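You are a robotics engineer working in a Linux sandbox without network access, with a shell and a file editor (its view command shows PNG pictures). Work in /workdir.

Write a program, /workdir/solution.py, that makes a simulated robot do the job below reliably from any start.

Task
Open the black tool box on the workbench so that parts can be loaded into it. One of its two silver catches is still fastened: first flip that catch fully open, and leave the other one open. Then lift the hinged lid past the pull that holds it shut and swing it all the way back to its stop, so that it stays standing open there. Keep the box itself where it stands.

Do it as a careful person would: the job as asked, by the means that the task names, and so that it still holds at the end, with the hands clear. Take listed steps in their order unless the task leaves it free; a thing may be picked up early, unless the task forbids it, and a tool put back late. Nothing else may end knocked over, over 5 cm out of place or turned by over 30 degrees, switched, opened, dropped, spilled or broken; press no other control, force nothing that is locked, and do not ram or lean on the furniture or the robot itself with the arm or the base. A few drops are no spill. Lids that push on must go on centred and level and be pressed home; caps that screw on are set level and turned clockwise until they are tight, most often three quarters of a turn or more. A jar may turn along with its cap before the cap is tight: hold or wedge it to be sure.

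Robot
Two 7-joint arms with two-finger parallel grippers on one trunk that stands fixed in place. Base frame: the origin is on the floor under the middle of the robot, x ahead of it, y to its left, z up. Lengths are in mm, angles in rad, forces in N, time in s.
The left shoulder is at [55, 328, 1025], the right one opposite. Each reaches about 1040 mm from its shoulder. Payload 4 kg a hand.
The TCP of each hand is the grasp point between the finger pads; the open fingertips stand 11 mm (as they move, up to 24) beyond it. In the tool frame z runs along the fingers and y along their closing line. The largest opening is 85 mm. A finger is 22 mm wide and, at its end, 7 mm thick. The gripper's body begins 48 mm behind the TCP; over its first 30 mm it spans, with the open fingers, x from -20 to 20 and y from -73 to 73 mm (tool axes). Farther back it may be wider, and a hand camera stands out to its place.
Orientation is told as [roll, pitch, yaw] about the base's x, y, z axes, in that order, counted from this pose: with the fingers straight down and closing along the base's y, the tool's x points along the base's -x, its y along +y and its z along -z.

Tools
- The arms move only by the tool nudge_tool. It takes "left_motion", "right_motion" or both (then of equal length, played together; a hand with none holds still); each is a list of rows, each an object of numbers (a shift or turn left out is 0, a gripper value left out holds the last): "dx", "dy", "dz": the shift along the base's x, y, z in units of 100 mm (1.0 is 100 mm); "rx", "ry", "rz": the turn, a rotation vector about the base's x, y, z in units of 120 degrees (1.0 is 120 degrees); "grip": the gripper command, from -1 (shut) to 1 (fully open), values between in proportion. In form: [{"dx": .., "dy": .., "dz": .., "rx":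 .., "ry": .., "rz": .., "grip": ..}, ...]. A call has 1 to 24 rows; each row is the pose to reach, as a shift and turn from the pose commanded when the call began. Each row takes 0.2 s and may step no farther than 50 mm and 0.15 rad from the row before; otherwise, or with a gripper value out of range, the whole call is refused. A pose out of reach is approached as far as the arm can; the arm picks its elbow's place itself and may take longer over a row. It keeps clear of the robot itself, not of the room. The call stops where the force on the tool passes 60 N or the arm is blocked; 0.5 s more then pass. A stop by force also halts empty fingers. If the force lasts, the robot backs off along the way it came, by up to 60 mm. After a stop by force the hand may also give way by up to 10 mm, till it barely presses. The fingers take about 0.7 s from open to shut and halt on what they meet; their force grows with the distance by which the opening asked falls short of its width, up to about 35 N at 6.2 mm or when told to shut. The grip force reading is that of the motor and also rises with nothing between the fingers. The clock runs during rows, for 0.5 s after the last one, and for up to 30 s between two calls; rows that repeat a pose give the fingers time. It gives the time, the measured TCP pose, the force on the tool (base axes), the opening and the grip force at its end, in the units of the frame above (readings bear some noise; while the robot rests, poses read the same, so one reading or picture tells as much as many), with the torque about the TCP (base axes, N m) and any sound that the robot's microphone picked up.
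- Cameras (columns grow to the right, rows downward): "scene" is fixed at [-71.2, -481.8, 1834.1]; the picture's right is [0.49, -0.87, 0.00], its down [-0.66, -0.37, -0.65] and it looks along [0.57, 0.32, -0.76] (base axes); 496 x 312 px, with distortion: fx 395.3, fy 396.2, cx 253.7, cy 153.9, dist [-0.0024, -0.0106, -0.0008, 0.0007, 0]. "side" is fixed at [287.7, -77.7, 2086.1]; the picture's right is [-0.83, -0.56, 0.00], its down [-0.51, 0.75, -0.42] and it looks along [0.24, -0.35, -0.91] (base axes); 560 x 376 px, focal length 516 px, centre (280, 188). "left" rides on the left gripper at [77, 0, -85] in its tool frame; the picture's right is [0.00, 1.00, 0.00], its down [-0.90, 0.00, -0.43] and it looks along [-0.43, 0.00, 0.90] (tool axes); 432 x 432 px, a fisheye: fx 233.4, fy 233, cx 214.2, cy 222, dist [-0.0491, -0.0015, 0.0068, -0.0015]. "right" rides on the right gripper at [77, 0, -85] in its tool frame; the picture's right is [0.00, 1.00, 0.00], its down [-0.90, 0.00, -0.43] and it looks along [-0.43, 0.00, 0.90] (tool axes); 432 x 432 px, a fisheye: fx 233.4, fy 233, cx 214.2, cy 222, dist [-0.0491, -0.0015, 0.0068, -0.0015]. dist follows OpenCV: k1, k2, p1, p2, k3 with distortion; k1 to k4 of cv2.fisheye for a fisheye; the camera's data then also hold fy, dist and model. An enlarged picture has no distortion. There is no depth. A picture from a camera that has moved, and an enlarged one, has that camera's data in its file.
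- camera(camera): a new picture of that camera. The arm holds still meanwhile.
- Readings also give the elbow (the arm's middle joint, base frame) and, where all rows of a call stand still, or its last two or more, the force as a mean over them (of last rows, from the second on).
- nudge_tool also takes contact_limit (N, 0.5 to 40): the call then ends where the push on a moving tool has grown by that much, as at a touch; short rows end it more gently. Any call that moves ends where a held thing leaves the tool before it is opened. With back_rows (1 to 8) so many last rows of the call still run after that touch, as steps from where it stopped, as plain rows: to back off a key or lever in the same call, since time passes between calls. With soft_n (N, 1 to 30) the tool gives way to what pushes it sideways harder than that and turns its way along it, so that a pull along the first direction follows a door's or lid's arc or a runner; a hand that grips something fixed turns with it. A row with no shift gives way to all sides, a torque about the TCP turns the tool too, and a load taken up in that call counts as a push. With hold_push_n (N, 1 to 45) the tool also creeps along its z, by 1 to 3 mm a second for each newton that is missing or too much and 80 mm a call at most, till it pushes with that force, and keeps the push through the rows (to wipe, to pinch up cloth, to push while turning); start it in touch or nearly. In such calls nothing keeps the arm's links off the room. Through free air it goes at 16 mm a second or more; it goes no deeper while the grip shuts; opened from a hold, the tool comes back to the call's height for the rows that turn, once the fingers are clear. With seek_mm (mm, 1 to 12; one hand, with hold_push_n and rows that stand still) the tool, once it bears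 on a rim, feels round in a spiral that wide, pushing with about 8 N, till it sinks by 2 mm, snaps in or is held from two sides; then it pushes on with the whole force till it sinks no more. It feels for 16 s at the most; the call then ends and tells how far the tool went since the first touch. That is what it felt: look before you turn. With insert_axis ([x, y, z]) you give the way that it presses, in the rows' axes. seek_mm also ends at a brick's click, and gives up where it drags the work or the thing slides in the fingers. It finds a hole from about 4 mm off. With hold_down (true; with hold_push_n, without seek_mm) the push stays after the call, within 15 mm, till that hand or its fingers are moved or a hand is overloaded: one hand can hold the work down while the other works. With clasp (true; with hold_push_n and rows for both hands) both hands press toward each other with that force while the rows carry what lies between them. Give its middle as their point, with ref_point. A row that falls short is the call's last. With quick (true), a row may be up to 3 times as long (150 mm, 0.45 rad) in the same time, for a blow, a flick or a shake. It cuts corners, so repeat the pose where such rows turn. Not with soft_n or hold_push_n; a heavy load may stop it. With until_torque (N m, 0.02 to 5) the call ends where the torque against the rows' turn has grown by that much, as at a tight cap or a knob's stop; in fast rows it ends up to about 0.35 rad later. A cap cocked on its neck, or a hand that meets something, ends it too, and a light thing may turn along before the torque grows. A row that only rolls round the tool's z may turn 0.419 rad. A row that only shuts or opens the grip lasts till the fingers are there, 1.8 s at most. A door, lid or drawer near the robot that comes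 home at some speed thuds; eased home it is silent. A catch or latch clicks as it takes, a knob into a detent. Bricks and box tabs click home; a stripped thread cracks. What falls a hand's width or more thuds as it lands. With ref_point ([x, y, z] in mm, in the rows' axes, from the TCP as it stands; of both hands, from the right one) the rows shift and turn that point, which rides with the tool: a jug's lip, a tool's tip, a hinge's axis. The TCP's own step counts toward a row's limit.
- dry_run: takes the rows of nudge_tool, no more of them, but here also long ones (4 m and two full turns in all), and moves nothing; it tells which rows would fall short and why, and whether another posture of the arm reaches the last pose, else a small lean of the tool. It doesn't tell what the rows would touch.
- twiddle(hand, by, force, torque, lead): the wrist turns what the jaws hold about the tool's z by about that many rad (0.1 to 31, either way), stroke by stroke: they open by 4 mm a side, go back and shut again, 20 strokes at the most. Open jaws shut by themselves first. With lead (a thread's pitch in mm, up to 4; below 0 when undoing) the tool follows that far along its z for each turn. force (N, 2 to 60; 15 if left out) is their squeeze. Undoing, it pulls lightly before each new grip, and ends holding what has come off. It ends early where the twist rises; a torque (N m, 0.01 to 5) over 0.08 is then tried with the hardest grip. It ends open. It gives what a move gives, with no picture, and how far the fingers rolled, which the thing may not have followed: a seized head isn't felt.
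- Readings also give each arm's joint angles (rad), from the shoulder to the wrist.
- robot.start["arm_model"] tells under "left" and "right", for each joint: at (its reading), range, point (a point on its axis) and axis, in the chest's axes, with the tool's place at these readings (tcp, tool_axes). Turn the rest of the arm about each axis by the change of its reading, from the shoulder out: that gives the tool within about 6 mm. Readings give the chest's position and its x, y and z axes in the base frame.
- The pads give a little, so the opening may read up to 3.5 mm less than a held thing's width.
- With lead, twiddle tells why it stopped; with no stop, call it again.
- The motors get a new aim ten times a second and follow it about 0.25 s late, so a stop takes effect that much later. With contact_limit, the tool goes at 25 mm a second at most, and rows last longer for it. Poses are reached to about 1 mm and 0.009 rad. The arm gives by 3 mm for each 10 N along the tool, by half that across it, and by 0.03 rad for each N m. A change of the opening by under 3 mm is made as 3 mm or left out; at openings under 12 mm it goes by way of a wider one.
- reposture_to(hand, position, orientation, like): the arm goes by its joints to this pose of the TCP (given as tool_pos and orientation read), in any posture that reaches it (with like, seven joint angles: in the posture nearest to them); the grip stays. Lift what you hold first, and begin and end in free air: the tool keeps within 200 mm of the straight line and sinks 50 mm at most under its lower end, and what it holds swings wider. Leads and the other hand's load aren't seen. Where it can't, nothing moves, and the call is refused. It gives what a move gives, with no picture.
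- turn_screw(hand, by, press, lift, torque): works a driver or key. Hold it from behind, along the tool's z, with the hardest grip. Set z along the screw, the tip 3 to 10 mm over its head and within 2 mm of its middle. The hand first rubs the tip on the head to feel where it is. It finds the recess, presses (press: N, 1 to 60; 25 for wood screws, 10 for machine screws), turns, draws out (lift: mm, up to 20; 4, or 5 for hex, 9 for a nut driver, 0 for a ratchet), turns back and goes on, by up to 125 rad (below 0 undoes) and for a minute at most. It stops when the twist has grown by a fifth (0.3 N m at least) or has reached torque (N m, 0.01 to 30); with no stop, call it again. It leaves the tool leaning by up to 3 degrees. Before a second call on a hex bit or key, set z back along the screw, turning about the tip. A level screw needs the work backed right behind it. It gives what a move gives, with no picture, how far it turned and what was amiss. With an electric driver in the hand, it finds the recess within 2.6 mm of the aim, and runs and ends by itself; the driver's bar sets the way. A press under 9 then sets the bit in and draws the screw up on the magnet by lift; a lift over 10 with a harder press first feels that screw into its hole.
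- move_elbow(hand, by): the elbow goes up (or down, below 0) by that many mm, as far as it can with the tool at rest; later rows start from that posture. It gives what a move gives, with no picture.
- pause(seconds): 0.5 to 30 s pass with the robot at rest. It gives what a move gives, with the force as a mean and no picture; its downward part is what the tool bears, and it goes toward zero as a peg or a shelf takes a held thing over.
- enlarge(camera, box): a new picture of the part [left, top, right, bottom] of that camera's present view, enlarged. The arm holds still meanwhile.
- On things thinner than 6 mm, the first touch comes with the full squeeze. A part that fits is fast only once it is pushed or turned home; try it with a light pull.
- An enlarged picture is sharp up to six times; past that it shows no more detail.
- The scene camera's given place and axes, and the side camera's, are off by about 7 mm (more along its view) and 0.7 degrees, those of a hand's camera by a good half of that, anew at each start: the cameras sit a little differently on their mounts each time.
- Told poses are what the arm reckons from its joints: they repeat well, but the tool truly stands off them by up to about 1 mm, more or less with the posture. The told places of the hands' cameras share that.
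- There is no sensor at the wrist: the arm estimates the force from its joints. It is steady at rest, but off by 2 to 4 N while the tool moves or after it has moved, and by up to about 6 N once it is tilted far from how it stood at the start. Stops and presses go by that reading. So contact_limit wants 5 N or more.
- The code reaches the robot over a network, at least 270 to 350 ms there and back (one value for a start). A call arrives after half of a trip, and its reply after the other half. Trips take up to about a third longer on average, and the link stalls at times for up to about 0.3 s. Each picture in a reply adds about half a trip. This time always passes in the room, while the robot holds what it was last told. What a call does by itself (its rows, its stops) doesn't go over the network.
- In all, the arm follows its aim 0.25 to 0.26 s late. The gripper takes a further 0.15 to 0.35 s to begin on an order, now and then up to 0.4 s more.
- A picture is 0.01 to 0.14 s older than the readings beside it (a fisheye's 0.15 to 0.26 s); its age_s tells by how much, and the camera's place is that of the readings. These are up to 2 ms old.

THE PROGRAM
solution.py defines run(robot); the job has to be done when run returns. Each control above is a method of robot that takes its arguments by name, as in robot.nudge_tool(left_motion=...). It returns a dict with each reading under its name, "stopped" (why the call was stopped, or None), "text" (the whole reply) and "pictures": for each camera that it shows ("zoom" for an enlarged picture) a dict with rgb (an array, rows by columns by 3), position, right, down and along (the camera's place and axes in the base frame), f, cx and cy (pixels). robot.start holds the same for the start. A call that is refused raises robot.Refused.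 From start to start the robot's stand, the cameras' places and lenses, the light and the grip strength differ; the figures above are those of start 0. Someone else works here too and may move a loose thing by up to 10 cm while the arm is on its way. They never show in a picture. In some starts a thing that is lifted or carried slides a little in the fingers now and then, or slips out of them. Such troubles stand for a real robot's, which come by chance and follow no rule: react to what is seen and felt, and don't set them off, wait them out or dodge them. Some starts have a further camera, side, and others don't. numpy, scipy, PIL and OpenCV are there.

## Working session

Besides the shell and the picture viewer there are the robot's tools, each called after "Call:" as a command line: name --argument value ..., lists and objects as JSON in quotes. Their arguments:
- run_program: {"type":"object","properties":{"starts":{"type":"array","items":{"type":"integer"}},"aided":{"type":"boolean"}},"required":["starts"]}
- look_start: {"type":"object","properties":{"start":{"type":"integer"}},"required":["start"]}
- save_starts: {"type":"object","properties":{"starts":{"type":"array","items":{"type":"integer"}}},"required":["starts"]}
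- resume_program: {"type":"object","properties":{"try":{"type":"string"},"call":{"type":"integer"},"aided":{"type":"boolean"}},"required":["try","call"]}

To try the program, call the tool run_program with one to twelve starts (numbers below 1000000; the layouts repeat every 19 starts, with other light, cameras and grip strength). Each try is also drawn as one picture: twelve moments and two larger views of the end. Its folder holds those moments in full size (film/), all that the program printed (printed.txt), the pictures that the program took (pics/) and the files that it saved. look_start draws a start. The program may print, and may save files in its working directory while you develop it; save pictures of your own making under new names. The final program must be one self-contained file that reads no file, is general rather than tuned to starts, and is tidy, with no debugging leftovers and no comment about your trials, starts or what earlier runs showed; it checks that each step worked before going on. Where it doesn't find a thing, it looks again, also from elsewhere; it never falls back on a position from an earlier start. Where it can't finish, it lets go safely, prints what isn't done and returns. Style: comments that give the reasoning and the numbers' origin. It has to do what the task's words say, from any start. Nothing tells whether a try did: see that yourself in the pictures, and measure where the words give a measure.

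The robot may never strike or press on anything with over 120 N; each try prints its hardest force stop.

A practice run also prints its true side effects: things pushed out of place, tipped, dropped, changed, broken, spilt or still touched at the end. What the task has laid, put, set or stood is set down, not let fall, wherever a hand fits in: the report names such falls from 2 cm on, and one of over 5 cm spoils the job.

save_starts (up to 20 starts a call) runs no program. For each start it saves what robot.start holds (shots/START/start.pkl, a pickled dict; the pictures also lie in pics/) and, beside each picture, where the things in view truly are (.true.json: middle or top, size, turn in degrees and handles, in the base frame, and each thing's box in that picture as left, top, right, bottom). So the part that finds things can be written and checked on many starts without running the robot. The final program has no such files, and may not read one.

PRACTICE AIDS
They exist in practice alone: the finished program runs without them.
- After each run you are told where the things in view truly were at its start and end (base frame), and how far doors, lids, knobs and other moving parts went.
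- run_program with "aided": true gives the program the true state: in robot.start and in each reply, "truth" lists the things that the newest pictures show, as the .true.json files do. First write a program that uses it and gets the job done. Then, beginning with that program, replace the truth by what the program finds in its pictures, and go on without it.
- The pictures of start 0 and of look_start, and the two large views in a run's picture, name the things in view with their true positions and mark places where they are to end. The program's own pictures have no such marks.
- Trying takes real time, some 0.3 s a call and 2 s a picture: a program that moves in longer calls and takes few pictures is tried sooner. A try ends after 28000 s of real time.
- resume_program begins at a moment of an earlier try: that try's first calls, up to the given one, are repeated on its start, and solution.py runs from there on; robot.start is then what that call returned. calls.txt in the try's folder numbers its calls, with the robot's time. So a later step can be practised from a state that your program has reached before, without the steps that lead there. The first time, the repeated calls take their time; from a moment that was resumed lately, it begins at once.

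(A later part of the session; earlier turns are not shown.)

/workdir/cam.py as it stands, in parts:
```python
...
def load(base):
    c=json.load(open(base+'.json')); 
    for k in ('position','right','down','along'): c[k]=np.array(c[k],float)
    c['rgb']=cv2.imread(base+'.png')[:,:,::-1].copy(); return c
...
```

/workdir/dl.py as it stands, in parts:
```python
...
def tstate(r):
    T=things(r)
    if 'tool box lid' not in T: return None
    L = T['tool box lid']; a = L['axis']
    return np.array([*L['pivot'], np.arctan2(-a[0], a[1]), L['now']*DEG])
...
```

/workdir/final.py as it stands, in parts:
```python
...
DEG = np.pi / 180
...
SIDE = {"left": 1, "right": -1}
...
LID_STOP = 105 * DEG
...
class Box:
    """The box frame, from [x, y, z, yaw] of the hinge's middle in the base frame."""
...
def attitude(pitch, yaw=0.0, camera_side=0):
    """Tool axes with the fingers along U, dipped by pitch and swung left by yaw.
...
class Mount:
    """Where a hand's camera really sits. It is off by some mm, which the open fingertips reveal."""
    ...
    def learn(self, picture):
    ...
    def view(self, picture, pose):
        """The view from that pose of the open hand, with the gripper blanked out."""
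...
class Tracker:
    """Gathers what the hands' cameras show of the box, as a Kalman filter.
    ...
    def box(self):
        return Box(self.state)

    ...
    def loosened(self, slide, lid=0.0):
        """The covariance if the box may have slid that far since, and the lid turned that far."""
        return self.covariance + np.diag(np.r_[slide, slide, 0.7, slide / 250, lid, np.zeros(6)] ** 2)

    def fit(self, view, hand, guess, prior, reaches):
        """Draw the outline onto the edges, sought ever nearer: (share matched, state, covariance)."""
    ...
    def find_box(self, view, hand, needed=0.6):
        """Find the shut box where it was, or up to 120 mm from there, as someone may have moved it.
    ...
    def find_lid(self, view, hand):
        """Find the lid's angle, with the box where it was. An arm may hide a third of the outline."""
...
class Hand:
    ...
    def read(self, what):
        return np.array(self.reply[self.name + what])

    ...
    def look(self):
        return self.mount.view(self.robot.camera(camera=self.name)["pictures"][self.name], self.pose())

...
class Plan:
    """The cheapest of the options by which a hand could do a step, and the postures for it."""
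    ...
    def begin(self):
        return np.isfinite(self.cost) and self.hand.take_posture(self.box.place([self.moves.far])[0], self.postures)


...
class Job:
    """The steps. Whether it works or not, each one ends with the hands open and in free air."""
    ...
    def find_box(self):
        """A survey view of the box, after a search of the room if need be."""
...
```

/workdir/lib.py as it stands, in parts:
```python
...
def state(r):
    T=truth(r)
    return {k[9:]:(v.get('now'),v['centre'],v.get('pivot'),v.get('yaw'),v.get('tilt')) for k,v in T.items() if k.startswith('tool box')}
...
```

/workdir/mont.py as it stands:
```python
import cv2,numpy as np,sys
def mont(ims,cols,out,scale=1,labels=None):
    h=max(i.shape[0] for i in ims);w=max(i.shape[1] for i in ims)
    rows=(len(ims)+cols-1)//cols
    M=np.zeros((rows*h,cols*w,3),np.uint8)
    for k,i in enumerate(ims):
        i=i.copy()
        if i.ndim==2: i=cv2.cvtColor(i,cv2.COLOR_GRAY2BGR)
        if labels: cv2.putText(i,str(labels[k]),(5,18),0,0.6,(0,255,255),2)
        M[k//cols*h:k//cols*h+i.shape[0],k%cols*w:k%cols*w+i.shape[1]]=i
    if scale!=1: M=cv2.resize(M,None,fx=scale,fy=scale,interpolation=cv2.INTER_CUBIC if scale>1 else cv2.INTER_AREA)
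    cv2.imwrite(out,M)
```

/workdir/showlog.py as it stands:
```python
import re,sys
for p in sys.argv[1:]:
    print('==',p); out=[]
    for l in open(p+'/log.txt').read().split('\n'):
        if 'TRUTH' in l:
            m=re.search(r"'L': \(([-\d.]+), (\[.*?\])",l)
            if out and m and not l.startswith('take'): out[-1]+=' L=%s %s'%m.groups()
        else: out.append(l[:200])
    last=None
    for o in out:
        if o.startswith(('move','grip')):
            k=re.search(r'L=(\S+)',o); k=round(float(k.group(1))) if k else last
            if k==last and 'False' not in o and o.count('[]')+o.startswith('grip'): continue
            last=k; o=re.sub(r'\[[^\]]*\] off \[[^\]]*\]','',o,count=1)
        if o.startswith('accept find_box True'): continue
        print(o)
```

Call:
run_program --starts '[3,4,5]' --aided true

```text
start 3: the program ran to its end; ended at 355 s after 120 calls; force stops 0; side effects: none; picture: runs/013_start3/film.png
truly, at the start (base frame, mm): tool box right catch middle [489.0, -572.0, 953.0], turned to -0.0 degrees (shut 0.0, open 90.0); tool box lid middle [599.0, -460.0, 970.0], turned to -0.0 degrees (shut 0.0, open 105.0); glue bottle cap middle [410.0, 350.0, 960.0], turned 90.0 degrees; wood glue bottle middle [410.0, 350.0, 875.0], turned 90.0 degrees; wood scrap middle [454.0, 228.0, 808.0], turned 150.0 degrees; steel parts dish middle [470.0, 215.0, 816.0], turned 180.0 degrees; wood scrap middle [488.0, 227.0, 808.0], turned -160.0 degrees; wood scrap middle [455.0, 200.0, 808.0], turned -175.0 degrees; glue dish middle [540.0, 330.0, 813.0], turned 180.0 degrees; wood scrap middle [484.0, 199.0, 809.0], turned -105.0 degrees; tool box left catch middle [436.0, -348.0, 901.0], turned to 90.0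 degrees (shut 0.0, open 90.0); hand brush middle [525.0, 100.0, 839.0], turned 180.0 degrees; glue cup middle [615.0, 370.0, 825.0], turned 180.0 degrees; drill direction switch middle [474.0, -44.0, 964.0], slid to 4.0 (shut -4.0, open 4.0); cordless drill middle [481.0, -40.0, 936.0], turned 0.0 degrees; drill trigger middle [502.0, -40.0, 952.0], slid to -0.0 (shut 0.0, open 9.0)
truly, at the end (base frame, mm): tool box right catch middle [423.0, -567.0, 901.0], turned to 90.0 degrees (shut 0.0, open 90.0); tool box lid middle [764.0, -465.0, 1020.0], turned to 105.0 degrees (shut 0.0, open 105.0); tool box left catch middle [430.0, -343.0, 901.0], turned to 90.0 degrees (shut 0.0, open 90.0); drill direction switch middle [474.0, -44.0, 964.0], slid to 4.0 (shut -4.0, open 4.0); cordless drill middle [481.0, -40.0, 936.0], turned 0.0 degrees; drill trigger middle [502.0, -40.0, 952.0], slid to -0.0 (shut 0.0, open 9.0); drill chuck middle [577.0, -40.0, 996.0], turned to -0.0 degrees (shut 0.0, open 360.0); drill battery middle [480.0, -40.0, 823.0], turned 0.0 degrees; tool box middle [590.0, -460.0, 865.0], turned -92.0 degrees; hand brush middle [525.0, 100.0, 839.0], turned 180.0 degrees
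truly, parts that move: tool box right catch turns from 0 (shut) to 90 (open) degrees: -0 at the start, -0 to 90 on the way, 90 at the end; tool box lid turns from 0 (shut) to 105 (open) degrees: -0 at the start, -0 to 105 on the way, 105 at the end; tool box left catch turns from 0 (shut) to 90 (open) degrees: 90 at the start, 90 to 90 on the way, 90 at the end; drill direction switch slides from -4 (shut) to 4 (open) mm: 4 at the start, 4 to 4 on the way, 4 at the end; drill trigger slides from 0 (shut) to 9 (open) mm: -0 at the start, -0 to -0 on the way, -0 at the end; drill chuck turns from 0 (shut) to 360 (open) degrees: -0 at the start, -0 to -0 on the way, -0 at the end; spare bar clamp release tab turns from 0 (shut) to 18 (open) degrees: -0 at the start, -0 to -0 on the way, -0 at the end
Done: both catches are open and the lid stands at 105 degrees.

start 4: the program ran to its end; ended at 228 s after 75 calls; force stops 0; side effects: none; picture: runs/013_start4/film.png
truly, at the start (base frame, mm): tool box right catch middle [821.0, -58.0, 953.0], turned to -0.0 degrees (shut 0.0, open 90.0); tool box lid middle [820.0, 98.0, 970.0], turned to -0.0 degrees (shut 0.0, open 105.0); drill direction switch middle [437.0, 304.0, 964.0], slid to 4.0 (shut -4.0, open 4.0); cordless drill middle [439.0, 312.0, 936.0], turned 45.0 degrees; drill chuck middle [507.0, 380.0, 996.0], turned to -0.0 degrees (shut 0.0, open 360.0)
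truly, at the end (base frame, mm): tool box right catch middle [783.0, -96.0, 901.0], turned to 90.0 degrees (shut 0.0, open 90.0); tool box lid middle [944.0, 222.0, 1020.0], turned to 105.0 degrees (shut 0.0, open 105.0); tool box left catch middle [625.0, 62.0, 901.0], turned to 90.0 degrees (shut 0.0, open 90.0); drill direction switch middle [437.0, 304.0, 964.0], slid to 4.0 (shut -4.0, open 4.0); drill chuck middle [507.0, 380.0, 996.0], turned to -0.0 degrees (shut 0.0, open 360.0); drill trigger middle [454.0, 327.0, 952.0], slid to -0.0 (shut 0.0, open 9.0); cordless drill middle [439.0, 312.0, 936.0], turned 45.0 degrees; aluminium ruler middle [1022.0, -194.0, 801.0], turned -132.0 degrees; short video lamp middle [638.0, -680.0, 793.0], turned -135.0 degrees; tool box middle [820.0, 98.0, 865.0], turned -45.0 degrees
truly, parts that move: tool box right catch turns from 0 (shut) to 90 (open) degrees: -0 at the start, -0 to 90 on the way, 90 at the end; tool box lid turns from 0 (shut) to 105 (open) degrees: -0 at the start, -0 to 105 on the way, 105 at the end; drill direction switch slides from -4 (shut) to 4 (open) mm: 4 at the start, 4 to 4 on the way, 4 at the end; drill chuck turns from 0 (shut) to 360 (open) degrees: -0 at the start, -0 to -0 on the way, -0 at the end; tool box left catch turns from 0 (shut) to 90 (open) degrees: 90 at the start, 90 to 90 on the way, 90 at the end; drill trigger slides from 0 (shut) to 9 (open) mm: -0 at the start, -0 to -0 on the way, -0 at the end; spare bar clamp release tab turns from 0 (shut) to 18 (open) degrees: -0 at the start, -0 to -0 on the way, -0 at the end
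Done: both catches are open and the lid stands at 105 degrees.

start 5: the program ran to its end; ended at 294 s after 95 calls; force stops 0; side effects: none; picture: runs/013_start5/film.png
truly, at the start (base frame, mm): tool box right catch middle [857.0, -23.0, 953.0], turned to -0.0 degrees (shut 0.0, open 90.0); tool box lid middle [855.0, 134.0, 970.0], turned to -0.0 degrees (shut 0.0, open 105.0); drill direction switch middle [473.0, 340.0, 964.0], slid to 4.0 (shut -4.0, open 4.0); cordless drill middle [474.0, 347.0, 936.0], turned 45.0 degrees; drill chuck middle [542.0, 415.0, 996.0], turned to -0.0 degrees (shut 0.0, open 360.0)
truly, at the end (base frame, mm): tool box right catch middle [818.0, -66.0, 901.0], turned to 90.0 degrees (shut 0.0, open 90.0); tool box lid middle [972.0, 255.0, 1020.0], turned to 105.0 degrees (shut 0.0, open 105.0); tool box left catch middle [657.0, 89.0, 901.0], turned to 90.0 degrees (shut 0.0, open 90.0); drill direction switch middle [473.0, 340.0, 964.0], slid to 4.0 (shut -4.0, open 4.0); drill chuck middle [542.0, 415.0, 996.0], turned to -0.0 degrees (shut 0.0, open 360.0); drill trigger middle [490.0, 362.0, 952.0], slid to -0.0 (shut 0.0, open 9.0); cordless drill middle [474.0, 347.0, 936.0], turned 45.0 degrees; aluminium ruler middle [1057.0, -159.0, 801.0], turned -132.0 degrees; short video lamp middle [673.0, -645.0, 793.0], turned -135.0 degrees; tool box middle [851.0, 129.0, 865.0], turned -44.0 degrees
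truly, parts that move: tool box right catch turns from 0 (shut) to 90 (open) degrees: -0 at the start, -0 to 90 on the way, 90 at the end; tool box lid turns from 0 (shut) to 105 (open) degrees: -0 at the start, -0 to 105 on the way, 105 at the end; drill direction switch slides from -4 (shut) to 4 (open) mm: 4 at the start, 4 to 4 on the way, 4 at the end; drill chuck turns from 0 (shut) to 360 (open) degrees: -0 at the start, -0 to -0 on the way, -0 at the end; tool box left catch turns from 0 (shut) to 90 (open) degrees: 90 at the start, 90 to 90 on the way, 90 at the end; drill trigger slides from 0 (shut) to 9 (open) mm: -0 at the start, -0 to -0 on the way, -0 at the end; spare bar clamp release tab turns from 0 (shut) to 18 (open) degrees: -0 at the start, -0 to -0 on the way, -0 at the end
Done: both catches are open and the lid stands at 105 degrees.
```

```bash
cd /workdir && python showlog.py runs/013_start{3,5} | cut -c1-150 | head -150; python clr.py runs/013_start{3,4,5} | awk '/^runs/ || $6<300 || $NF<170'
```

```text
== runs/013_start3
move left True  F [ 1.1  0.1 -1.4] None [] L=-0.0 [706.0, -460.0, 928.0]
search_room 2 0.29 [ 699.  -461.1  915.     0. ]
### FAULT E
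begin left SurveyMoves True cost 0.8 n=54
search_room 1 0.32 [ 707. -471.  920.   -0.]
begin right SurveyMoves True cost 0.9 n=59
catch_angle 1 87
catch_angle -1 0
### FAULT G
begin left CatchMoves False cost inf n=0
begin right SurveyMoves True cost 1.0 n=56
catch_angle 1 87
catch_angle -1 0
begin right CatchMoves True cost 5.4 n=53
begin right SurveyMoves True cost 1.0 n=58
catch_angle 1 90
catch_angle -1 90
### FAULT A
begin right LidMoves True cost 2.8 n=30
begin left LipMoves True cost 2.4 n=59
accept find_box False 0.58 [ 704.4 -461.5  927.4] yaw 0.0 lid 0.0
accept find_lid True 0.77 [ 703.5 -462.4  927.9] yaw 0.1 lid 0.3
begin right SurveyMoves True cost 0.7 n=58
catch_angle 1 87
catch_angle -1 87
begin right LidMoves True cost 2.8 n=30
begin left LipMoves True cost 2.5 n=61
accept find_box False 0.48 [ 704.2 -461.6  927.1] yaw 0.0 lid 0.1
move left True  F [ 1.4 -1.  -1.6] None [] L=12.3 [704.0, -460.0, 928.0]
accept find_lid True 0.83 [ 703.  -461.3  927.8] yaw 0.0 lid 12.5
move right True  F [-2.7  0.8 -4.8] None [] L=17.6 [704.0, -460.0, 928.0]
accept find_lid True 0.60 [ 703.1 -461.1  928.1] yaw -0.1 lid 11.7
### FAULT B
move right True  F [-1.2  0.6 -4.1] None [] L=62.1 [705.0, -460.0, 928.0]
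move right True  F [-0.6  0.7 -2.4] None [] L=53.6 [705.0, -460.0, 928.0]
accept find_lid True 0.75 [ 703.3 -461.6  927.4] yaw -0.0 lid 53.6
move right True  F [-0.8  1.1 -1.9] None [] L=64.6 [701.0, -461.0, 928.0]
move right True  F [-1.3  1.4 -2.3] None [] L=56.3 [701.0, -461.0, 928.0]
accept find_lid True 0.75 [ 700.8 -462.6  926.8] yaw -0.2 lid 56.8
move right True  F [-2.7  0.7 -3.7] None [] L=67.0 [696.0, -463.0, 928.0]
accept find_lid True 0.55 [ 700.1 -463.2  926.2] yaw -0.3 lid 52.4
move right True  F [-1.3  2.6 -1.7] None [] L=68.6 [696.0, -463.0, 928.0]
accept find_lid True 0.57 [ 699.3 -463.3  925.7] yaw -0.2 lid 54.1
accept find_lid True 0.64 [ 698.3 -463.2  925.6] yaw -0.3 lid 53.8
balance None
accept find_lid True 0.64 [ 697.4 -463.1  925.4] yaw -0.4 lid 54.3
accept find_lid True 0.79 [ 694.8 -464.5  925.9] yaw -1.1 lid 68.9
move right True  F [ 1.6 -2.3  1.7] None [] L=103.9 [696.0, -463.0, 928.0]
grip right 40 -> 40.0 t=347.0 L=105.0 [696.0, -463.0, 928.0]
accept find_lid True 0.86 [ 694.8 -465.1  925.6] yaw -1.5 lid 104.6

== runs/013_start5
move left True  F [ 0.  -0.4  0. ] None [] L=-0.0 [931.0, 209.0, 928.0]
search_room 2 0.26 [929.6 200.5 915.    0.8]
### FAULT E
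begin right SurveyMoves True cost 1.0 n=54
search_room 1 0.38 [935.9 214.4 920.    0.8]
begin right SurveyMoves True cost 0.6 n=59
catch_angle 1 87
catch_angle -1 0
begin right CatchMoves True cost 2.7 n=42
begin right SurveyMoves True cost 0.2 n=58
catch_angle 1 87
catch_angle -1 90
begin right LipMoves True cost 1.4 n=53
begin left LidMoves True cost 3.5 n=48
move right True  F [ 2.9  0.  -3.5] None [] L=12.5 [930.0, 207.0, 928.0]
accept find_lid True 0.83 [929.6 208.4 928. ] yaw 45.1 lid 11.2
move left True  F [ 3.5 -2.1 -4.5] None [] L=18.0 [930.0, 207.0, 928.0]
accept find_lid True 0.69 [929.3 207.5 927.8] yaw 45.1 lid 17.8
### FAULT B
### FAULT F
move left True  F [ 3.9 -1.1 -4. ] None [] L=61.9 [930.0, 207.0, 928.0]
move left True  F [ 4.4 -0.6 -2.8] None [] L=53.7 [930.0, 207.0, 928.0]
move left True  F [ 4.4  0.5 -2.4] None [] L=-0.0 [924.0, 206.0, 928.0]
accept find_lid True 0.59 [928.5 206.5 927.5] yaw 45.3 lid 0.3
balance None
begin right SurveyMoves True cost 0.4 n=58
catch_angle 1 90
catch_angle -1 87
begin right LipMoves True cost 1.3 n=53
begin left LidMoves True cost 3.6 n=48
move right True  F [ 2.1 -2.4 -1.4] None [] L=12.8 [924.0, 206.0, 928.0]
accept find_lid True 0.85 [921.9 208.6 928.1] yaw 46.2 lid 10.7
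move left True  F [ 3.5 -1.8 -5.2] None [] L=18.0 [924.0, 206.0, 928.0]
accept find_lid True 0.75 [922.6 207.4 927.8] yaw 46.3 lid 17.8
move left True  F [ 4.2 -1.4 -2.6] None [] L=68.2 [925.0, 206.0, 928.0]
accept find_lid True 0.83 [922.7 207.7 926.8] yaw 46.2 lid 68.5
balance None
move left True  F [ 6.  -0.4  0.6] None [] L=104.0 [925.0, 206.0, 928.0]
grip left 40 -> 40.0 t=287.1 L=105.0 [924.0, 206.0, 928.0]
accept find_lid True 0.85 [922.6 207.9 926.4] yaw 46.4 lid 105.1

runs/013_start3 lamp [ -80. -882.]
left 28.9 128.0 lamp axis 656 at [ 277. -331. 1121.] drill 169
left 169.1 175.4 lamp axis 655 at [ 276. -332. 1121.] drill 169
right 88.5 97.6 lamp axis 258 at [ -93. -625. 1284.] drill 462
right 97.6 99.1 lamp axis 258 at [ -93. -625. 1284.] drill 462
right 99.1 101.6 lamp axis 258 at [ -93. -624. 1284.] drill 462
right 101.6 103.8 lamp axis 258 at [ -93. -624. 1284.] drill 461
right 113.4 121.8 lamp axis 253 at [ 117. -724. 1274.] drill 462
right 121.8 179.2 lamp axis 253 at [ 117. -724. 1274.] drill 463
right 179.2 187.0 lamp axis 252 at [ 115. -723. 1276.] drill 463
right 187.0 223.7 lamp axis 252 at [ 115. -723. 1276.] drill 464
right 278.5 280.7 lamp axis 248 at [ 109. -722. 1274.] drill 464
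right 280.7 287.2 lamp axis 248 at [ 109. -722. 1274.] drill 464
right 287.2 289.7 lamp axis 260 at [ 119. -714. 1187.] drill 465
right 289.7 291.9 lamp axis 284 at [ 142. -705. 1199.] drill 465
right 291.9 294.1 lamp axis 284 at [ 142. -705. 1199.] drill 465
right 294.1 296.0 lamp axis 284 at [ 142. -705. 1199.] drill 465
right 296.0 298.2 lamp axis 229 at [  86. -724. 1172.] drill 465
right 298.2 300.3 lamp axis 229 at [  86. -724. 1172.] drill 465
right 300.3 302.8 lamp axis 229 at [  86. -724. 1172.] drill 465
right 302.8 309.5 lamp axis 296 at [ 187. -755. 1346.] drill 465
right 318.3 320.6 lamp axis 283 at [ 140. -703. 1203.] drill 465
right 320.6 322.9 lamp axis 283 at [ 140. -703. 1203.] drill 465
right 322.9 325.4 lamp axis 283 at [ 140. -703. 1203.] drill 465
right 325.4 331.9 lamp axis 295 at [ 202. -794. 1335.] drill 465
right 351.3 354.0 lamp axis 289 at [ 194. -789. 1335.] drill 465
runs/013_start4 lamp [ 638. -680.]
right 145.9 148.5 lamp axis 191 at [ 615. -491. 1227.] drill 453
right 148.5 150.9 lamp axis 191 at [ 615. -491. 1227.] drill 631
runs/013_start5 lamp [ 674. -645.]
right 138.7 141.9 lamp axis 190 at [ 652. -457. 1226.] drill 452
right 141.9 144.3 lamp axis 190 at [ 652. -457. 1226.] drill 632
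right 144.3 190.4 lamp axis 190 at [ 652. -457. 1226.] drill 464
right 190.4 199.0 lamp axis 295 at [ 565. -371. 1227.] drill 451
right 199.0 215.1 lamp axis 295 at [ 565. -371. 1227.] drill 508
right 215.1 221.7 lamp axis 297 at [ 564. -369. 1227.] drill 468
right 250.9 253.7 lamp axis 186 at [ 658. -460. 1225.] drill 451
right 253.7 255.9 lamp axis 186 at [ 658. -460. 1227.] drill 632
```

```bash
cd /workdir && cat > f15.py <<'EOF'
exec(open('final.py').read()+open('dl.py').read())
import sys,copy,time
class H:
    def __init__(s,n): s.side=SIDE[n]; s.mount=Mount()
    def pose(s): return s.p
def multi(self,view,hand,slide):
    prior=self.loosened(slide,5*DEG)
    fits=[self.fit(view,hand,np.r_[self.state[:4],a,self.state[5:]],prior,(8,5,3,2)) for a in np.linspace(0,LID_STOP,22)]
    best=max(fits,key=lambda f:f[0]); other=max([f[0] for f in fits if abs(f[1][4]-best[1][4])>5*DEG])
    return best[1][4]/DEG,best[0],other
rng=np.random.default_rng(1)
for path in sys.argv[1:]:
    D=pickle.load(open(path+'/dump.pkl','rb')); st=D[0]['reply']; hands={n:H(n) for n in SIDE}
    for n in SIDE: hands[n].mount.learn(st['pictures'][n])
    T=Tracker(tstate(st)[:4]); lifter=[e['cam'] for e in D if e['tag']=='lip_mid'][0]
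    for d in D:
        if d['cam'] not in SIDE: continue
        h=hands[d['cam']]; h.p=d['pose']; tag=d['tag']
        isbox=tag in('survey','catch_far','catch_mid','catch_near','lid_far','lip_far','lip_mid')
        islid=(tag in('lid_far','ajar') and d['cam']!=lifter) or (tag in('taken','balance','end') and d['cam']==lifter)
        if not (isbox or islid): continue
        v=h.mount.view(d['reply']['pictures'][d['cam']],h.p); t=tstate(d['reply'])
        if isbox: T.find_box(v,h)
        if islid:
            o=f"{path[-1]} {tag:8s} {t[4]/DEG:5.1f}"
            for du,dv in ((0,0),(-5,0),(5,2),(-10,-3)):
                X=copy.deepcopy(T); X.state[:3]+=X.box.axes@[du,dv,0]; t0=time.time()
                a,s,o2=multi(X,v,h,3); t1=time.time()-t0; X.find_lid(v,h)
                o+=f" | {a:5.1f} {s:.2f}/{o2:.2f} old {X.lid/DEG:5.1f}"
            print(o,f'{t1:.1f}s',flush=True)
EOF
(python f15.py runs/009_start{3,4,5} > v/o1.txt &  python f15.py runs/009_start{6,7,8} > v/o2.txt; wait); cat v/o1.txt v/o2.txt | sort -k2,2 -s
cat > lamp.py <<'EOF'

def run(robot):
    job = Job(robot)
    h = job.hands[1]
    for p in ((330, -330, 1400), (520, -150, 1400)):
        yaw = np.arctan2(-680 - p[1], 638 - p[0])
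        b = Box([*p, yaw])
        class M: far = (np.zeros(3), attitude(-15 * DEG)); route = [far]
        plan = Plan(h, b, [M]); print(plan.cost, plan.begin()); h.look()
EOF
cat final.py lamp.py > solution.py
```

```text
3 ajar      12.0 |  12.0 0.84/0.72 old  12.0 |  12.0 0.82/0.70 old  12.0 |  12.1 0.83/0.72 old  11.7 |  12.1 0.83/0.66 old  12.2 0.5s
4 ajar      12.2 |  10.1 0.85/0.83 old  11.0 |  10.6 0.86/0.81 old  16.3 |  13.5 0.84/0.74 old   7.1 |  22.7 0.83/0.82 old  21.2 0.5s
5 ajar      12.2 |  13.2 0.85/0.83 old   8.2 |   9.7 0.87/0.86 old  11.6 |  11.3 0.84/0.83 old   3.3 |  18.4 0.86/0.47 old  17.1 0.7s
6 ajar      12.5 |  12.9 0.82/0.70 old  13.0 |  12.8 0.82/0.73 old  13.0 |  12.9 0.81/0.73 old  12.7 |  13.0 0.83/0.67 old  13.6 0.6s
7 ajar      12.5 |  15.2 0.87/0.86 old  11.9 |  11.1 0.86/0.85 old  17.0 |  13.0 0.86/0.72 old   7.9 |  18.8 0.83/0.82 old  22.1 0.4s
8 ajar      12.4 |   8.5 0.87/0.49 old   9.8 |   9.6 0.87/0.83 old  11.6 |   9.8 0.87/0.71 old   4.3 |  12.5 0.88/0.81 old  17.3 0.5s
3 balance   68.2 |  68.4 0.79/0.68 old  68.6 |  68.7 0.77/0.63 old  69.0 |  68.2 0.79/0.72 old  52.4 |  69.0 0.73/0.59 old  69.4 0.5s
4 balance   68.3 |  68.0 0.80/0.75 old  68.4 |  68.0 0.81/0.76 old  68.7 |  68.1 0.80/0.76 old  67.8 |  68.0 0.81/0.73 old  71.1 0.9s
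5 balance   68.4 |  68.0 0.82/0.78 old  68.3 |  68.0 0.83/0.76 old  68.6 |  68.1 0.81/0.75 old  67.8 |  67.9 0.82/0.73 old  68.3 0.5s
6 balance   67.8 |  68.8 0.82/0.71 old  68.5 |  68.5 0.80/0.73 old  68.7 |  68.4 0.82/0.71 old  52.5 |  68.6 0.80/0.73 old  -0.0 0.5s
7 balance   68.2 |  68.5 0.82/0.77 old  68.4 |  68.2 0.83/0.70 old  68.4 |  68.3 0.82/0.75 old  67.7 |  68.4 0.84/0.65 old  52.9 0.5s
8 balance   68.6 |  68.5 0.80/0.75 old  68.7 |  68.5 0.82/0.75 old  69.2 |  68.7 0.81/0.74 old  68.5 |  68.6 0.83/0.71 old  53.2 0.5s
3 end      105.0 | 105.6 0.86/0.79 old 105.8 | 106.3 0.88/0.79 old 107.0 | 105.3 0.86/0.77 old 104.9 | 106.5 0.87/0.80 old 108.5 0.5s
4 end      105.0 | 105.6 0.83/0.77 old 106.0 | 106.0 0.84/0.77 old 107.2 | 105.4 0.84/0.76 old 105.2 | 106.5 0.85/0.74 old 108.6 0.5s
5 end      105.0 | 105.1 0.87/0.78 old 105.6 | 106.1 0.88/0.78 old 107.0 | 105.6 0.86/0.77 old 104.9 | 106.4 0.86/0.76 old 108.1 0.4s
6 end      105.0 | 104.9 0.88/0.77 old 105.1 | 104.5 0.86/0.78 old 105.9 | 104.7 0.86/0.77 old 104.5 | 105.5 0.87/0.79 old 107.4 0.5s
7 end      105.0 | 105.9 0.87/0.79 old 106.5 | 106.3 0.87/0.78 old 108.1 | 105.7 0.85/0.80 old 105.6 | 107.2 0.86/0.76 old 109.0 0.5s
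8 end      105.0 | 104.7 0.86/0.81 old 105.2 | 105.3 0.86/0.81 old 106.3 | 104.5 0.84/0.80 old 104.6 | 105.7 0.88/0.79 old 107.5 0.4s
3 lid_far   -0.0 |   0.5 0.80/0.40 old   0.4 |   0.6 0.82/0.72 old   0.7 |   0.3 0.78/0.35 old   0.1 |   0.7 0.82/0.74 old   7.4 0.6s
4 lid_far   -0.0 |   2.7 0.86/0.44 old   0.1 |   7.9 0.83/0.81 old   3.7 |   0.7 0.83/0.44 old  -3.2 |   6.6 0.85/0.77 old   7.9 0.6s
5 lid_far   -0.0 |   2.1 0.88/0.49 old   0.4 |   1.0 0.85/0.84 old   4.3 |   1.6 0.87/0.48 old  -2.9 |   7.6 0.86/0.82 old   8.1 0.5s
6 lid_far   -0.0 |   0.4 0.82/0.38 old   0.3 |   0.5 0.83/0.41 old   0.6 |   0.3 0.82/0.36 old   0.1 |   0.6 0.83/0.68 old   6.9 0.8s
7 lid_far   -0.0 |   2.2 0.86/0.49 old   0.8 |   2.1 0.86/0.83 old   4.6 |   0.3 0.86/0.48 old  -2.5 |   6.6 0.85/0.80 old   8.6 0.5s
8 lid_far   -0.0 |   2.3 0.86/0.48 old   0.5 |   1.0 0.87/0.83 old   4.1 |   0.1 0.84/0.47 old  -2.9 |   6.5 0.84/0.80 old   7.9 0.5s
3 taken     17.9 |  18.6 0.68/0.64 old  12.7 |  19.2 0.64/0.63 old  21.2 |  18.5 0.66/0.62 old  11.1 |  19.2 0.60/0.55 old   0.0 0.5s
4 taken     18.0 |  18.0 0.73/0.67 old  17.8 |  17.8 0.71/0.68 old  18.0 |  17.9 0.73/0.66 old  17.4 |  17.9 0.73/0.56 old  20.1 0.5s
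5 taken     17.8 |  17.7 0.72/0.72 old  17.7 |  17.8 0.71/0.69 old  18.0 |  17.8 0.70/0.62 old  17.1 |  18.0 0.71/0.60 old  -0.0 0.5s
6 taken     17.7 |  20.9 0.69/0.62 old  12.9 |  19.5 0.68/0.61 old  21.4 |  18.4 0.70/0.63 old  11.6 |  19.2 0.65/0.58 old  -0.0 0.8s
7 taken     17.8 |  17.6 0.78/0.65 old  17.7 |  17.7 0.80/0.66 old  17.9 |  17.7 0.78/0.61 old  17.1 |  17.5 0.76/0.59 old   0.0 0.5s
8 taken     17.6 |  17.6 0.71/0.70 old  17.9 |  18.0 0.70/0.68 old  18.2 |  17.8 0.72/0.64 old  17.4 |  18.1 0.68/0.53 old   0.0 0.4s
```

Call:
run_program --starts '[1]' --aided true

```text
start 1: the program ran to its end; ended at 10 s after 19 calls; force stops 0; side effects: none; picture: runs/014_start1/film.png
truly, at the start (base frame, mm): tool box right catch middle [821.0, -58.0, 953.0], turned to -0.0 degrees (shut 0.0, open 90.0); tool box lid middle [820.0, 98.0, 970.0], turned to -0.0 degrees (shut 0.0, open 105.0); drill direction switch middle [437.0, 304.0, 964.0], slid to 4.0 (shut -4.0, open 4.0); cordless drill middle [439.0, 312.0, 936.0], turned 45.0 degrees; drill trigger middle [454.0, 327.0, 952.0], slid to -0.0 (shut 0.0, open 9.0); drill chuck middle [507.0, 380.0, 996.0], turned to -0.0 degrees (shut 0.0, open 360.0)
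truly, at the end (base frame, mm): tool box right catch middle [821.0, -58.0, 953.0], turned to -0.0 degrees (shut 0.0, open 90.0); tool box lid middle [820.0, 98.0, 970.0], turned to -0.0 degrees (shut 0.0, open 105.0); drill direction switch middle [437.0, 304.0, 964.0], slid to 4.0 (shut -4.0, open 4.0); cordless drill middle [439.0, 312.0, 936.0], turned 45.0 degrees; drill trigger middle [454.0, 327.0, 952.0], slid to -0.0 (shut 0.0, open 9.0); drill chuck middle [507.0, 380.0, 996.0], turned to -0.0 degrees (shut 0.0, open 360.0)
truly, parts that move: tool box right catch turns from 0 (shut) to 90 (open) degrees: -0 at the start, -0 to -0 on the way, -0 at the end; tool box lid turns from 0 (shut) to 105 (open) degrees: -0 at the start, -0 to -0 on the way, -0 at the end; drill direction switch slides from -4 (shut) to 4 (open) mm: 4 at the start, 4 to 4 on the way, 4 at the end; drill trigger slides from 0 (shut) to 9 (open) mm: -0 at the start, -0 to -0 on the way, -0 at the end; drill chuck turns from 0 (shut) to 360 (open) degrees: -0 at the start, -0 to -0 on the way, -0 at the end
1.3804054691726266 False
3.8911739404502628 False
```

```bash
cd /workdir && wc -l final.py && sed -n 1,330p final.py
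```

```text
937 final.py
"""Open the black tool box: flip its fastened catch, then swing its lid back to the stop.

The box is found by its dark outline, roughly in the fixed cameras and then to about 2 mm in a
hand's camera. It weighs about 1 kg and slides at 4 to 5 N, which the arms cannot feel, so no step
works by touch: each follows the part's own arc about its pivot and is checked in a picture.

1. One hand pinches the fastened catch by its edges and turns it down to its stop.
2. One hand, the lifter, raises the lid by its lip, far enough for a finger to go in.
3. The other, the carrier, takes the rim on a finger and pushes the lid up to where it balances.
4. It pinches the rim there and lays the lid against its stop, so that the lid does not fall on it.

Lengths are in mm, angles in rad. A pose is the TCP's (position, rotation matrix). The box frame has
its origin in the middle of the hinge, U toward the back, V to the left along the hinge and W up.
"""

import cv2
import numpy as np
from scipy.spatial import ConvexHull
from scipy.spatial.transform import Rotation

DEG = np.pi / 180
U, V, W = np.eye(3)
TRIES = 4

# The robot, from its description.
SIDE = {"left": 1, "right": -1}
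TOOL_DOWN = np.diag([-1.0, 1.0, -1.0])  # the tool's axes at orientation [0, 0, 0]
OPEN = 85.0                             # largest opening
FINGER_HALF_WIDTH = 11.0
CAMERA_PLACE = np.array([77.0, 0.0, -85.0])
TOUCH = 15.0                            # N; well above the force estimate's error of up to 6 N

# This make of box in its own frame, measured in hand-camera pictures.
BENCH = -128.0                                   # height of the surface that it stands on
FRONT = -210.0                                   # the lid's front wall at the rim, outside
RIM_INSIDE = -207.0                              # the same wall, inside
LIP_UNDERSIDE = 3.0                              # the lip in the middle of that wall
LID_DRAFT = 6 * DEG                              # that wall's lean
CATCH_PIVOT = np.array([-217.0, 112.0, -28.0])   # the left catch's; the right one mirrors it
CATCH_WIDTH = 40.0
CATCH_LENGTH = 86.0                              # from the pivot to the top of the hook
CATCH_STOP = 90 * DEG
LID_BALANCE = 68 * DEG                           # its weight is over the hinge, within 2.5 degrees
LID_STOP = 105 * DEG
LID_AJAR = 12 * DEG                              # leaves a gap of 43 mm for the carrier's finger


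class Unfinished(Exception):
    """The job cannot be finished; the text tells what is not done."""


# ------------------------------------------------------------------------------------ geometry

def unit(a):
    return a / np.linalg.norm(a, axis=-1, keepdims=True)


def turn(axis, angle):
    return Rotation.from_rotvec(np.asarray(axis, float) * angle).as_matrix()


def rotvec(matrix):
    return Rotation.from_matrix(matrix).as_rotvec()


def span(half, step):
    """Evenly spaced values from -half to half."""
    return np.arange(-half, half + step / 2, step)


def block(*values):
    """All the points that combine the values given for each coordinate."""
    return np.stack(np.meshgrid(*values, indexing="ij"), -1).reshape(-1, len(values)).astype(float)


class Box:
    """The box frame, from [x, y, z, yaw] of the hinge's middle in the base frame."""

    def __init__(self, pose):
        self.origin = np.array(pose[:3], float)
        self.axes = turn(W, pose[3])

    def to_base(self, points):
        return self.origin + points @ self.axes.T

    def from_base(self, points):
        return (points - self.origin) @ self.axes

    def place(self, path):
        return [(self.to_base(p), self.axes @ r) for p, r in path]

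    def distance(self, other):
        """How far the rim's corners lie from those of the other placing, at most."""
        corners = block((FRONT, 0), (-200, 200), (0,))
        return np.linalg.norm(self.to_base(corners) - other.to_base(corners), axis=1).max()


def attitude(pitch, yaw=0.0, camera_side=0):
    """Tool axes with the fingers along U, dipped by pitch and swung left by yaw.

    The camera is on top and the fingers close sideways; with camera_side it is on the left (1) or
    right (-1), and one finger is above the other.
    """
    lean = turn(V, pitch)
    up = lean @ W
    z = turn(up, yaw) @ lean @ U
    x = camera_side * np.cross(up, z) if camera_side else up
    return np.column_stack([x, np.cross(z, x), z])


def backed(pose, by, rise=0.0):
    """The pose drawn back along the fingers, and raised."""
    return pose[0] - by * pose[1][:, 2] + rise * W, pose[1]


def subdivide(start, path, step, swing):
    """The path from start on, in steps no longer than step and turning no more than swing."""
    poses = []
    for p, r in path:
        shift, spin = p - start[0], rotvec(r @ start[1].T)
        n = int(np.ceil(max(np.linalg.norm(shift) / step, np.linalg.norm(spin) / swing, 1e-6)))
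        poses += [(start[0] + shift * k / n, turn(spin, k / n) @ start[1]) for k in range(1, n + 1)]
        start = (p, r)
    return poses


# ----------------------------------------------------------------------- paths, in the box frame
# Each step has a `far` pose, over 100 mm above the box, where the arm may change its posture, and
# a `route`, all of which the arm has to follow in that one posture.

class SurveyMoves:
    """A look from the front and above that shows the whole box and both catches at a slant."""

    def __init__(self, box):
        position, axes = backed((np.array([FRONT, 0.0, 40.0]), attitude(50 * DEG)), 260)
        # The box's place may still be a guess, so stay above all that a bench is likely to hold.
        position[2] = max(position[2], 1150 - box.origin[2])
        self.far = (position, axes)
        self.route = [self.far]


class CatchMoves:
    """Pinch a catch that stands at the angle start by its edges, and turn it to its stop."""

    def __init__(self, side, pitch, start):
        self.pivot, self.pitch = CATCH_PIVOT * [1, side, 1], pitch
        self.far, self.mid = backed(self.holding(0), 190), backed(self.holding(0), 110)
        self.grasp = self.holding(start)
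        self.near = backed(self.grasp, 40)
        # A degree beyond the stop, which the pads' give takes up, makes sure that it is reached.
        self.arc = [self.holding(a) for a in np.linspace(start, CATCH_STOP + 1 * DEG, 38)[1:]]
        self.route = [self.far, self.near, self.grasp, *self.arc[2::3], self.off(self.arc[-1]), self.mid, self.far]

    def holding(self, angle):
        # The fingertips (22.5 mm beyond the TCP at this opening) have their lower corners beside
        # the hook, 11 mm behind the plate and 10 mm under its top: there they just clear the lid.
        r = attitude(self.pitch)
        tcp = np.array([11.0, 0, CATCH_LENGTH - 10]) - 22.5 * r[:, 2] - FINGER_HALF_WIDTH * r[:, 0]
        pinch = np.array([1.0, 0, CATCH_LENGTH - 6])
        # The hand turns along while the hook snaps off the lid. After that the catch swivels between
        # the pads, or the wrist would end down at the bench.
        follow = turn(V, -min(angle, 32 * DEG))
        return self.pivot + turn(V, -angle) @ pinch + follow @ (tcp - pinch), follow @ r

    @staticmethod
    def off(pose):
        """Where the opened fingers are clear of the hook, which points up once the catch is open."""
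        return backed(pose, 25, 45)


class LipMoves:
    """Raise the lid by its lip on the tip of the shut fingers, which come from the given side."""

    def __init__(self, side, yaw, deeper):
        # Dipped by 22 degrees, the gripper's body passes over the open catches.
        r = attitude(22 * DEG, -side * yaw)
        # The tip's upper corner goes up to the wall, 12 mm off the lip's middle to leave the carrier
        # room. Shut, the tip is 24 mm beyond the TCP and 7 mm thick to either side.
        corner = np.array([FRONT - 0.5 - 7 * np.sin(yaw) + deeper, 12.0 * side, LIP_UNDERSIDE])
        to_tcp = -24 * r[:, 2] - FINGER_HALF_WIDTH * r[:, 0]
        self.under = (corner - 7 * W + to_tcp, r)
        self.far, self.mid, self.near = (backed(self.under, *way) for way in ((170, 130), (100, 70), (35, 0)))
        self.arc = [(turn(V, a) @ corner + to_tcp, r) for a in np.linspace(0, LID_AJAR, 13)]
        self.clear = backed(self.arc[-1], 50, -15)
        # Out to the side, the lifter's camera sees the lid's angle past the carrier.
        self.park = (self.far[0] + 130 * side * V, r)
        self.route = [self.far, self.mid, self.near, self.under, self.arc[-1], self.clear, self.park]


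class LidMoves:
    """Take the ajar lid, `along` from its middle toward the given side, and bring it to its stop."""

    def __init__(self, side, along, yaw):
        self.side, self.yaw = side, yaw
        self.rim = np.array([RIM_INSIDE, side * along, 0])
        self.inside = backed(self.under_rim(LID_AJAR), 0, -12)
        self.near, self.far = backed(self.inside, 70), backed(self.inside, 170, 130)
        self.away = backed(self.astride(LID_STOP), 330)
        self.route = [self.far, self.near, self.inside, *self.push(LID_AJAR, LID_BALANCE)[::4],
                      *self.carry(LID_BALANCE)[::4], self.astride(LID_STOP), self.away]

    def under_rim(self, angle):
        """The rim lies on the lower finger, 20 mm from its tip; the lid's wall is between the two."""
        pitch = 20 * DEG
        r = attitude(pitch, -self.side * self.yaw, self.side)
        return turn(V, angle) @ self.rim + 9 * r[:, 2] + OPEN / 2 * turn(V, pitch) @ W, r

    def push(self, start, end):
        """Steps of up to 2 degrees that get shorter toward the end, so the lid does not coast on."""
        left = np.linspace(1, 0, 2 + int(abs(end - start) / (1.5 * DEG))) ** 1.3
        return [self.under_rim(a) for a in end + (start - end) * left]

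    def astride(self, angle):
        """The fingers lie along the lid's front wall, one on each side, and shut over 18 mm of it."""
        r = attitude(angle - 90 * DEG + LID_DRAFT, -self.side * self.yaw, self.side)
        return turn(V, angle) @ self.rim - 6 * r[:, 2], r

    def carry(self, start):
        """Ends a degree short of the stop: the lid settles by its weight and the box is not tipped."""
        return [self.astride(a) for a in np.linspace(start, LID_STOP - 1 * DEG, 24)]


# -------------------------------------------------------------------------------------- seeing

def shell(height, front, corner, rounding):
    """Points on a tub with its rim at w = 0, rounded corners and walls that lean in by 5 degrees."""
    back, half_length, draft = -4.0, 199.0, 5 * DEG
    wall = abs(height) - rounding
    levels = [(0.0, 0.0)] + [(wall + rounding * np.sin(a), wall * np.tan(draft) + rounding * (1 - np.cos(a)))
                             for a in np.linspace(draft, np.pi / 2, 5)]
    around = (np.arange(24) + 0.5) * np.pi / 12
    rays = np.column_stack([np.cos(around), np.sin(around)])
    rings = []
    for level, inset in levels:
        radius = max(corner - inset, 2.0)
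        ring = np.sign(rays) * (np.array([(back - front) / 2, half_length]) - inset - radius) + radius * rays
        rings.append(np.column_stack([ring + [(back + front) / 2, 0], np.full(24, np.sign(height) * level)]))
    return np.vstack(rings)


# The box's shapes, fitted to its outline in hand-camera pictures: as two tubs, and as a plain block.
BODY = shell(-125.0, -213.0, 17.0, 3.0)
LID = shell(54.6, FRONT, 12.0, 8.0)
BOX_MIDDLE, BOX_HALF = np.array([-107.0, 0.0, -35.0]), np.array([100.0, 196.0, 89.0])
# Edges of a fastened catch's free end, from its pivot: points on them, and the way they run.
CATCH_EDGES = [(block((-0.5,), (-19.5, 19.5), np.arange(50, CATCH_LENGTH, 3)), W),
               (block(np.arange(2, 18, 4), (-20, 20), (CATCH_LENGTH - 1,)), U),
               (block((-2, 18.5), span(18, 3), (CATCH_LENGTH - 0.5,)), V)]
# In the tool frame: the open fingers' pads, and blocks that hold all of the gripper in its camera.
PADS = [block((-11, 11), (42.9 * s, 49.9 * s), (-26, 11)) for s in (1, -1)]
GRIPPER = [block((-13, 13), (40 * s, 57 * s), (-30, 13)) for s in (1, -1)] + [block((-21, 21), (-76, 76), (-70, -25))]
CAMERA_AXES = turn(V, -np.arctan2(0.43, 0.903)) @ np.column_stack([V, -U, W])


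class Outline:
    """A convex solid's outline from an eye: points on it, `spacing` rad apart, and outward normals."""

    def __init__(self, solid, eye, spacing=0.015):
        # In the hull of the solid and the eye, the faces that touch the eye graze the outline.
        cloud = np.vstack([solid, eye])
        hull = ConvexHull(cloud)
        cone = (hull.simplices == len(solid)).any(1)
        self.planes = hull.equations[cone]
        a, b = cloud[np.sort(hull.simplices[cone], 1)[:, :2].T]
        lengths = np.linalg.norm(unit(a - eye) - unit(b - eye), axis=1) + 1e-9
        ends = np.cumsum(lengths)
        steps = np.arange(spacing / 2, ends[-1], spacing)
        i = np.searchsorted(ends, steps)
        self.points = b[i] + (a[i] - b[i]) * ((ends[i] - steps) / lengths[i])[:, None]
        self.normals = self.planes[i, :3]

    def covers(self, points):
        """Which points appear inside the outline, or within 2 mm of it."""
        return (points @ self.planes[:, :3].T + self.planes[:, 3]).max(-1) < 2.0


class View:
    """A picture with its camera. Whatever is outside it or hidden reads as NaN."""

    def __init__(self, picture):
        self.eye = np.array(picture["position"], float)
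        self.axes = np.column_stack([picture[k] for k in ("right", "down", "along")])
        self.focal = np.array([picture["f"], picture.get("fy", picture["f"])])
        self.centre = np.array([picture["cx"], picture["cy"]])
        self.fisheye = picture.get("model") == "fisheye"
        self.dist = np.array(picture.get("dist", np.zeros(5)), float)
        self.rgb = cv2.GaussianBlur(picture["rgb"].astype(np.float32), (0, 0), 0.6)
        # Brightness plus colourfulness: sets the black box off even from a brown top in shadow.
        self.light = 2 * self.rgb.max(2) - self.rgb.min(2)

    def project(self, points):
        """Pixels, and whether the points lie within the fisheye's image circle of 62 degrees."""
        x, y, z = np.moveaxis((points - self.eye) @ self.axes, -1, 0)
        k, r = self.dist, np.hypot(x, y) + 1e-9
        t = np.arctan2(r, z)
        if self.fisheye:
            scale = t * np.polyval([*k[::-1], 1], t * t) / r
        else:  # the tangential terms are worth under a pixel
            scale = np.polyval([k[4], k[1], k[0], 1], np.minimum(np.tan(t) ** 2, 1)) / np.maximum(z, 1)
        return np.stack([x * scale, y * scale], -1) * self.focal + self.centre, t < 62 * DEG

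    def sample(self, image, points):
        """The image's values at a table (rows by columns by 3) of points."""
        pixels, ahead = self.project(points)
        pixels = np.where(ahead[..., None], pixels, -9).astype(np.float32)
        return cv2.remap(image, pixels, None, cv2.INTER_LINEAR, borderValue=(np.nan,) * 3)

    def blank(self, solid):
        pixels = self.project(Outline(solid, self.eye).points)[0].astype(np.int32)
        hidden = cv2.fillConvexPoly(np.zeros(self.light.shape, np.uint8), cv2.convexHull(pixels), 1) > 0
        self.light[hidden] = self.rgb[hidden] = np.nan

    def contrast(self, points, outward):
        """How much lighter it is outside the points than inside; the 40 quiets the grain in the dark."""
        inner, outer = self.sample(self.light, points - outward), self.sample(self.light, points + outward)
        return np.nan_to_num((outer - inner) / (outer + inner + 40))

    def edges(self, points, normals, reach):
        """How many pixels along each normal, up to reach, a dark-to-light edge lies (inf if none).

        Also gives the size of a pixel at each point.
        """
        pixel = np.linalg.norm(points - self.eye, axis=1) / self.focal[0]
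        steps = span(reach + 2.5, 0.5)
        light = self.sample(self.light, points[:, None] + (pixel[:, None] * normals)[:, None] * steps[:, None])
        # Of the steepest places, take the one with most contrast 2 px to either side, the nearer the
        # better, and refine it by a parabola through its neighbours.
        rise = np.nan_to_num(light[:, 6:-2] - light[:, 2:-6])
        steepest = (rise[:, 1:-1] >= rise[:, :-2]) & (rise[:, 1:-1] > rise[:, 2:])
        inner, outer = light[:, 1:-9], light[:, 9:-1]
```

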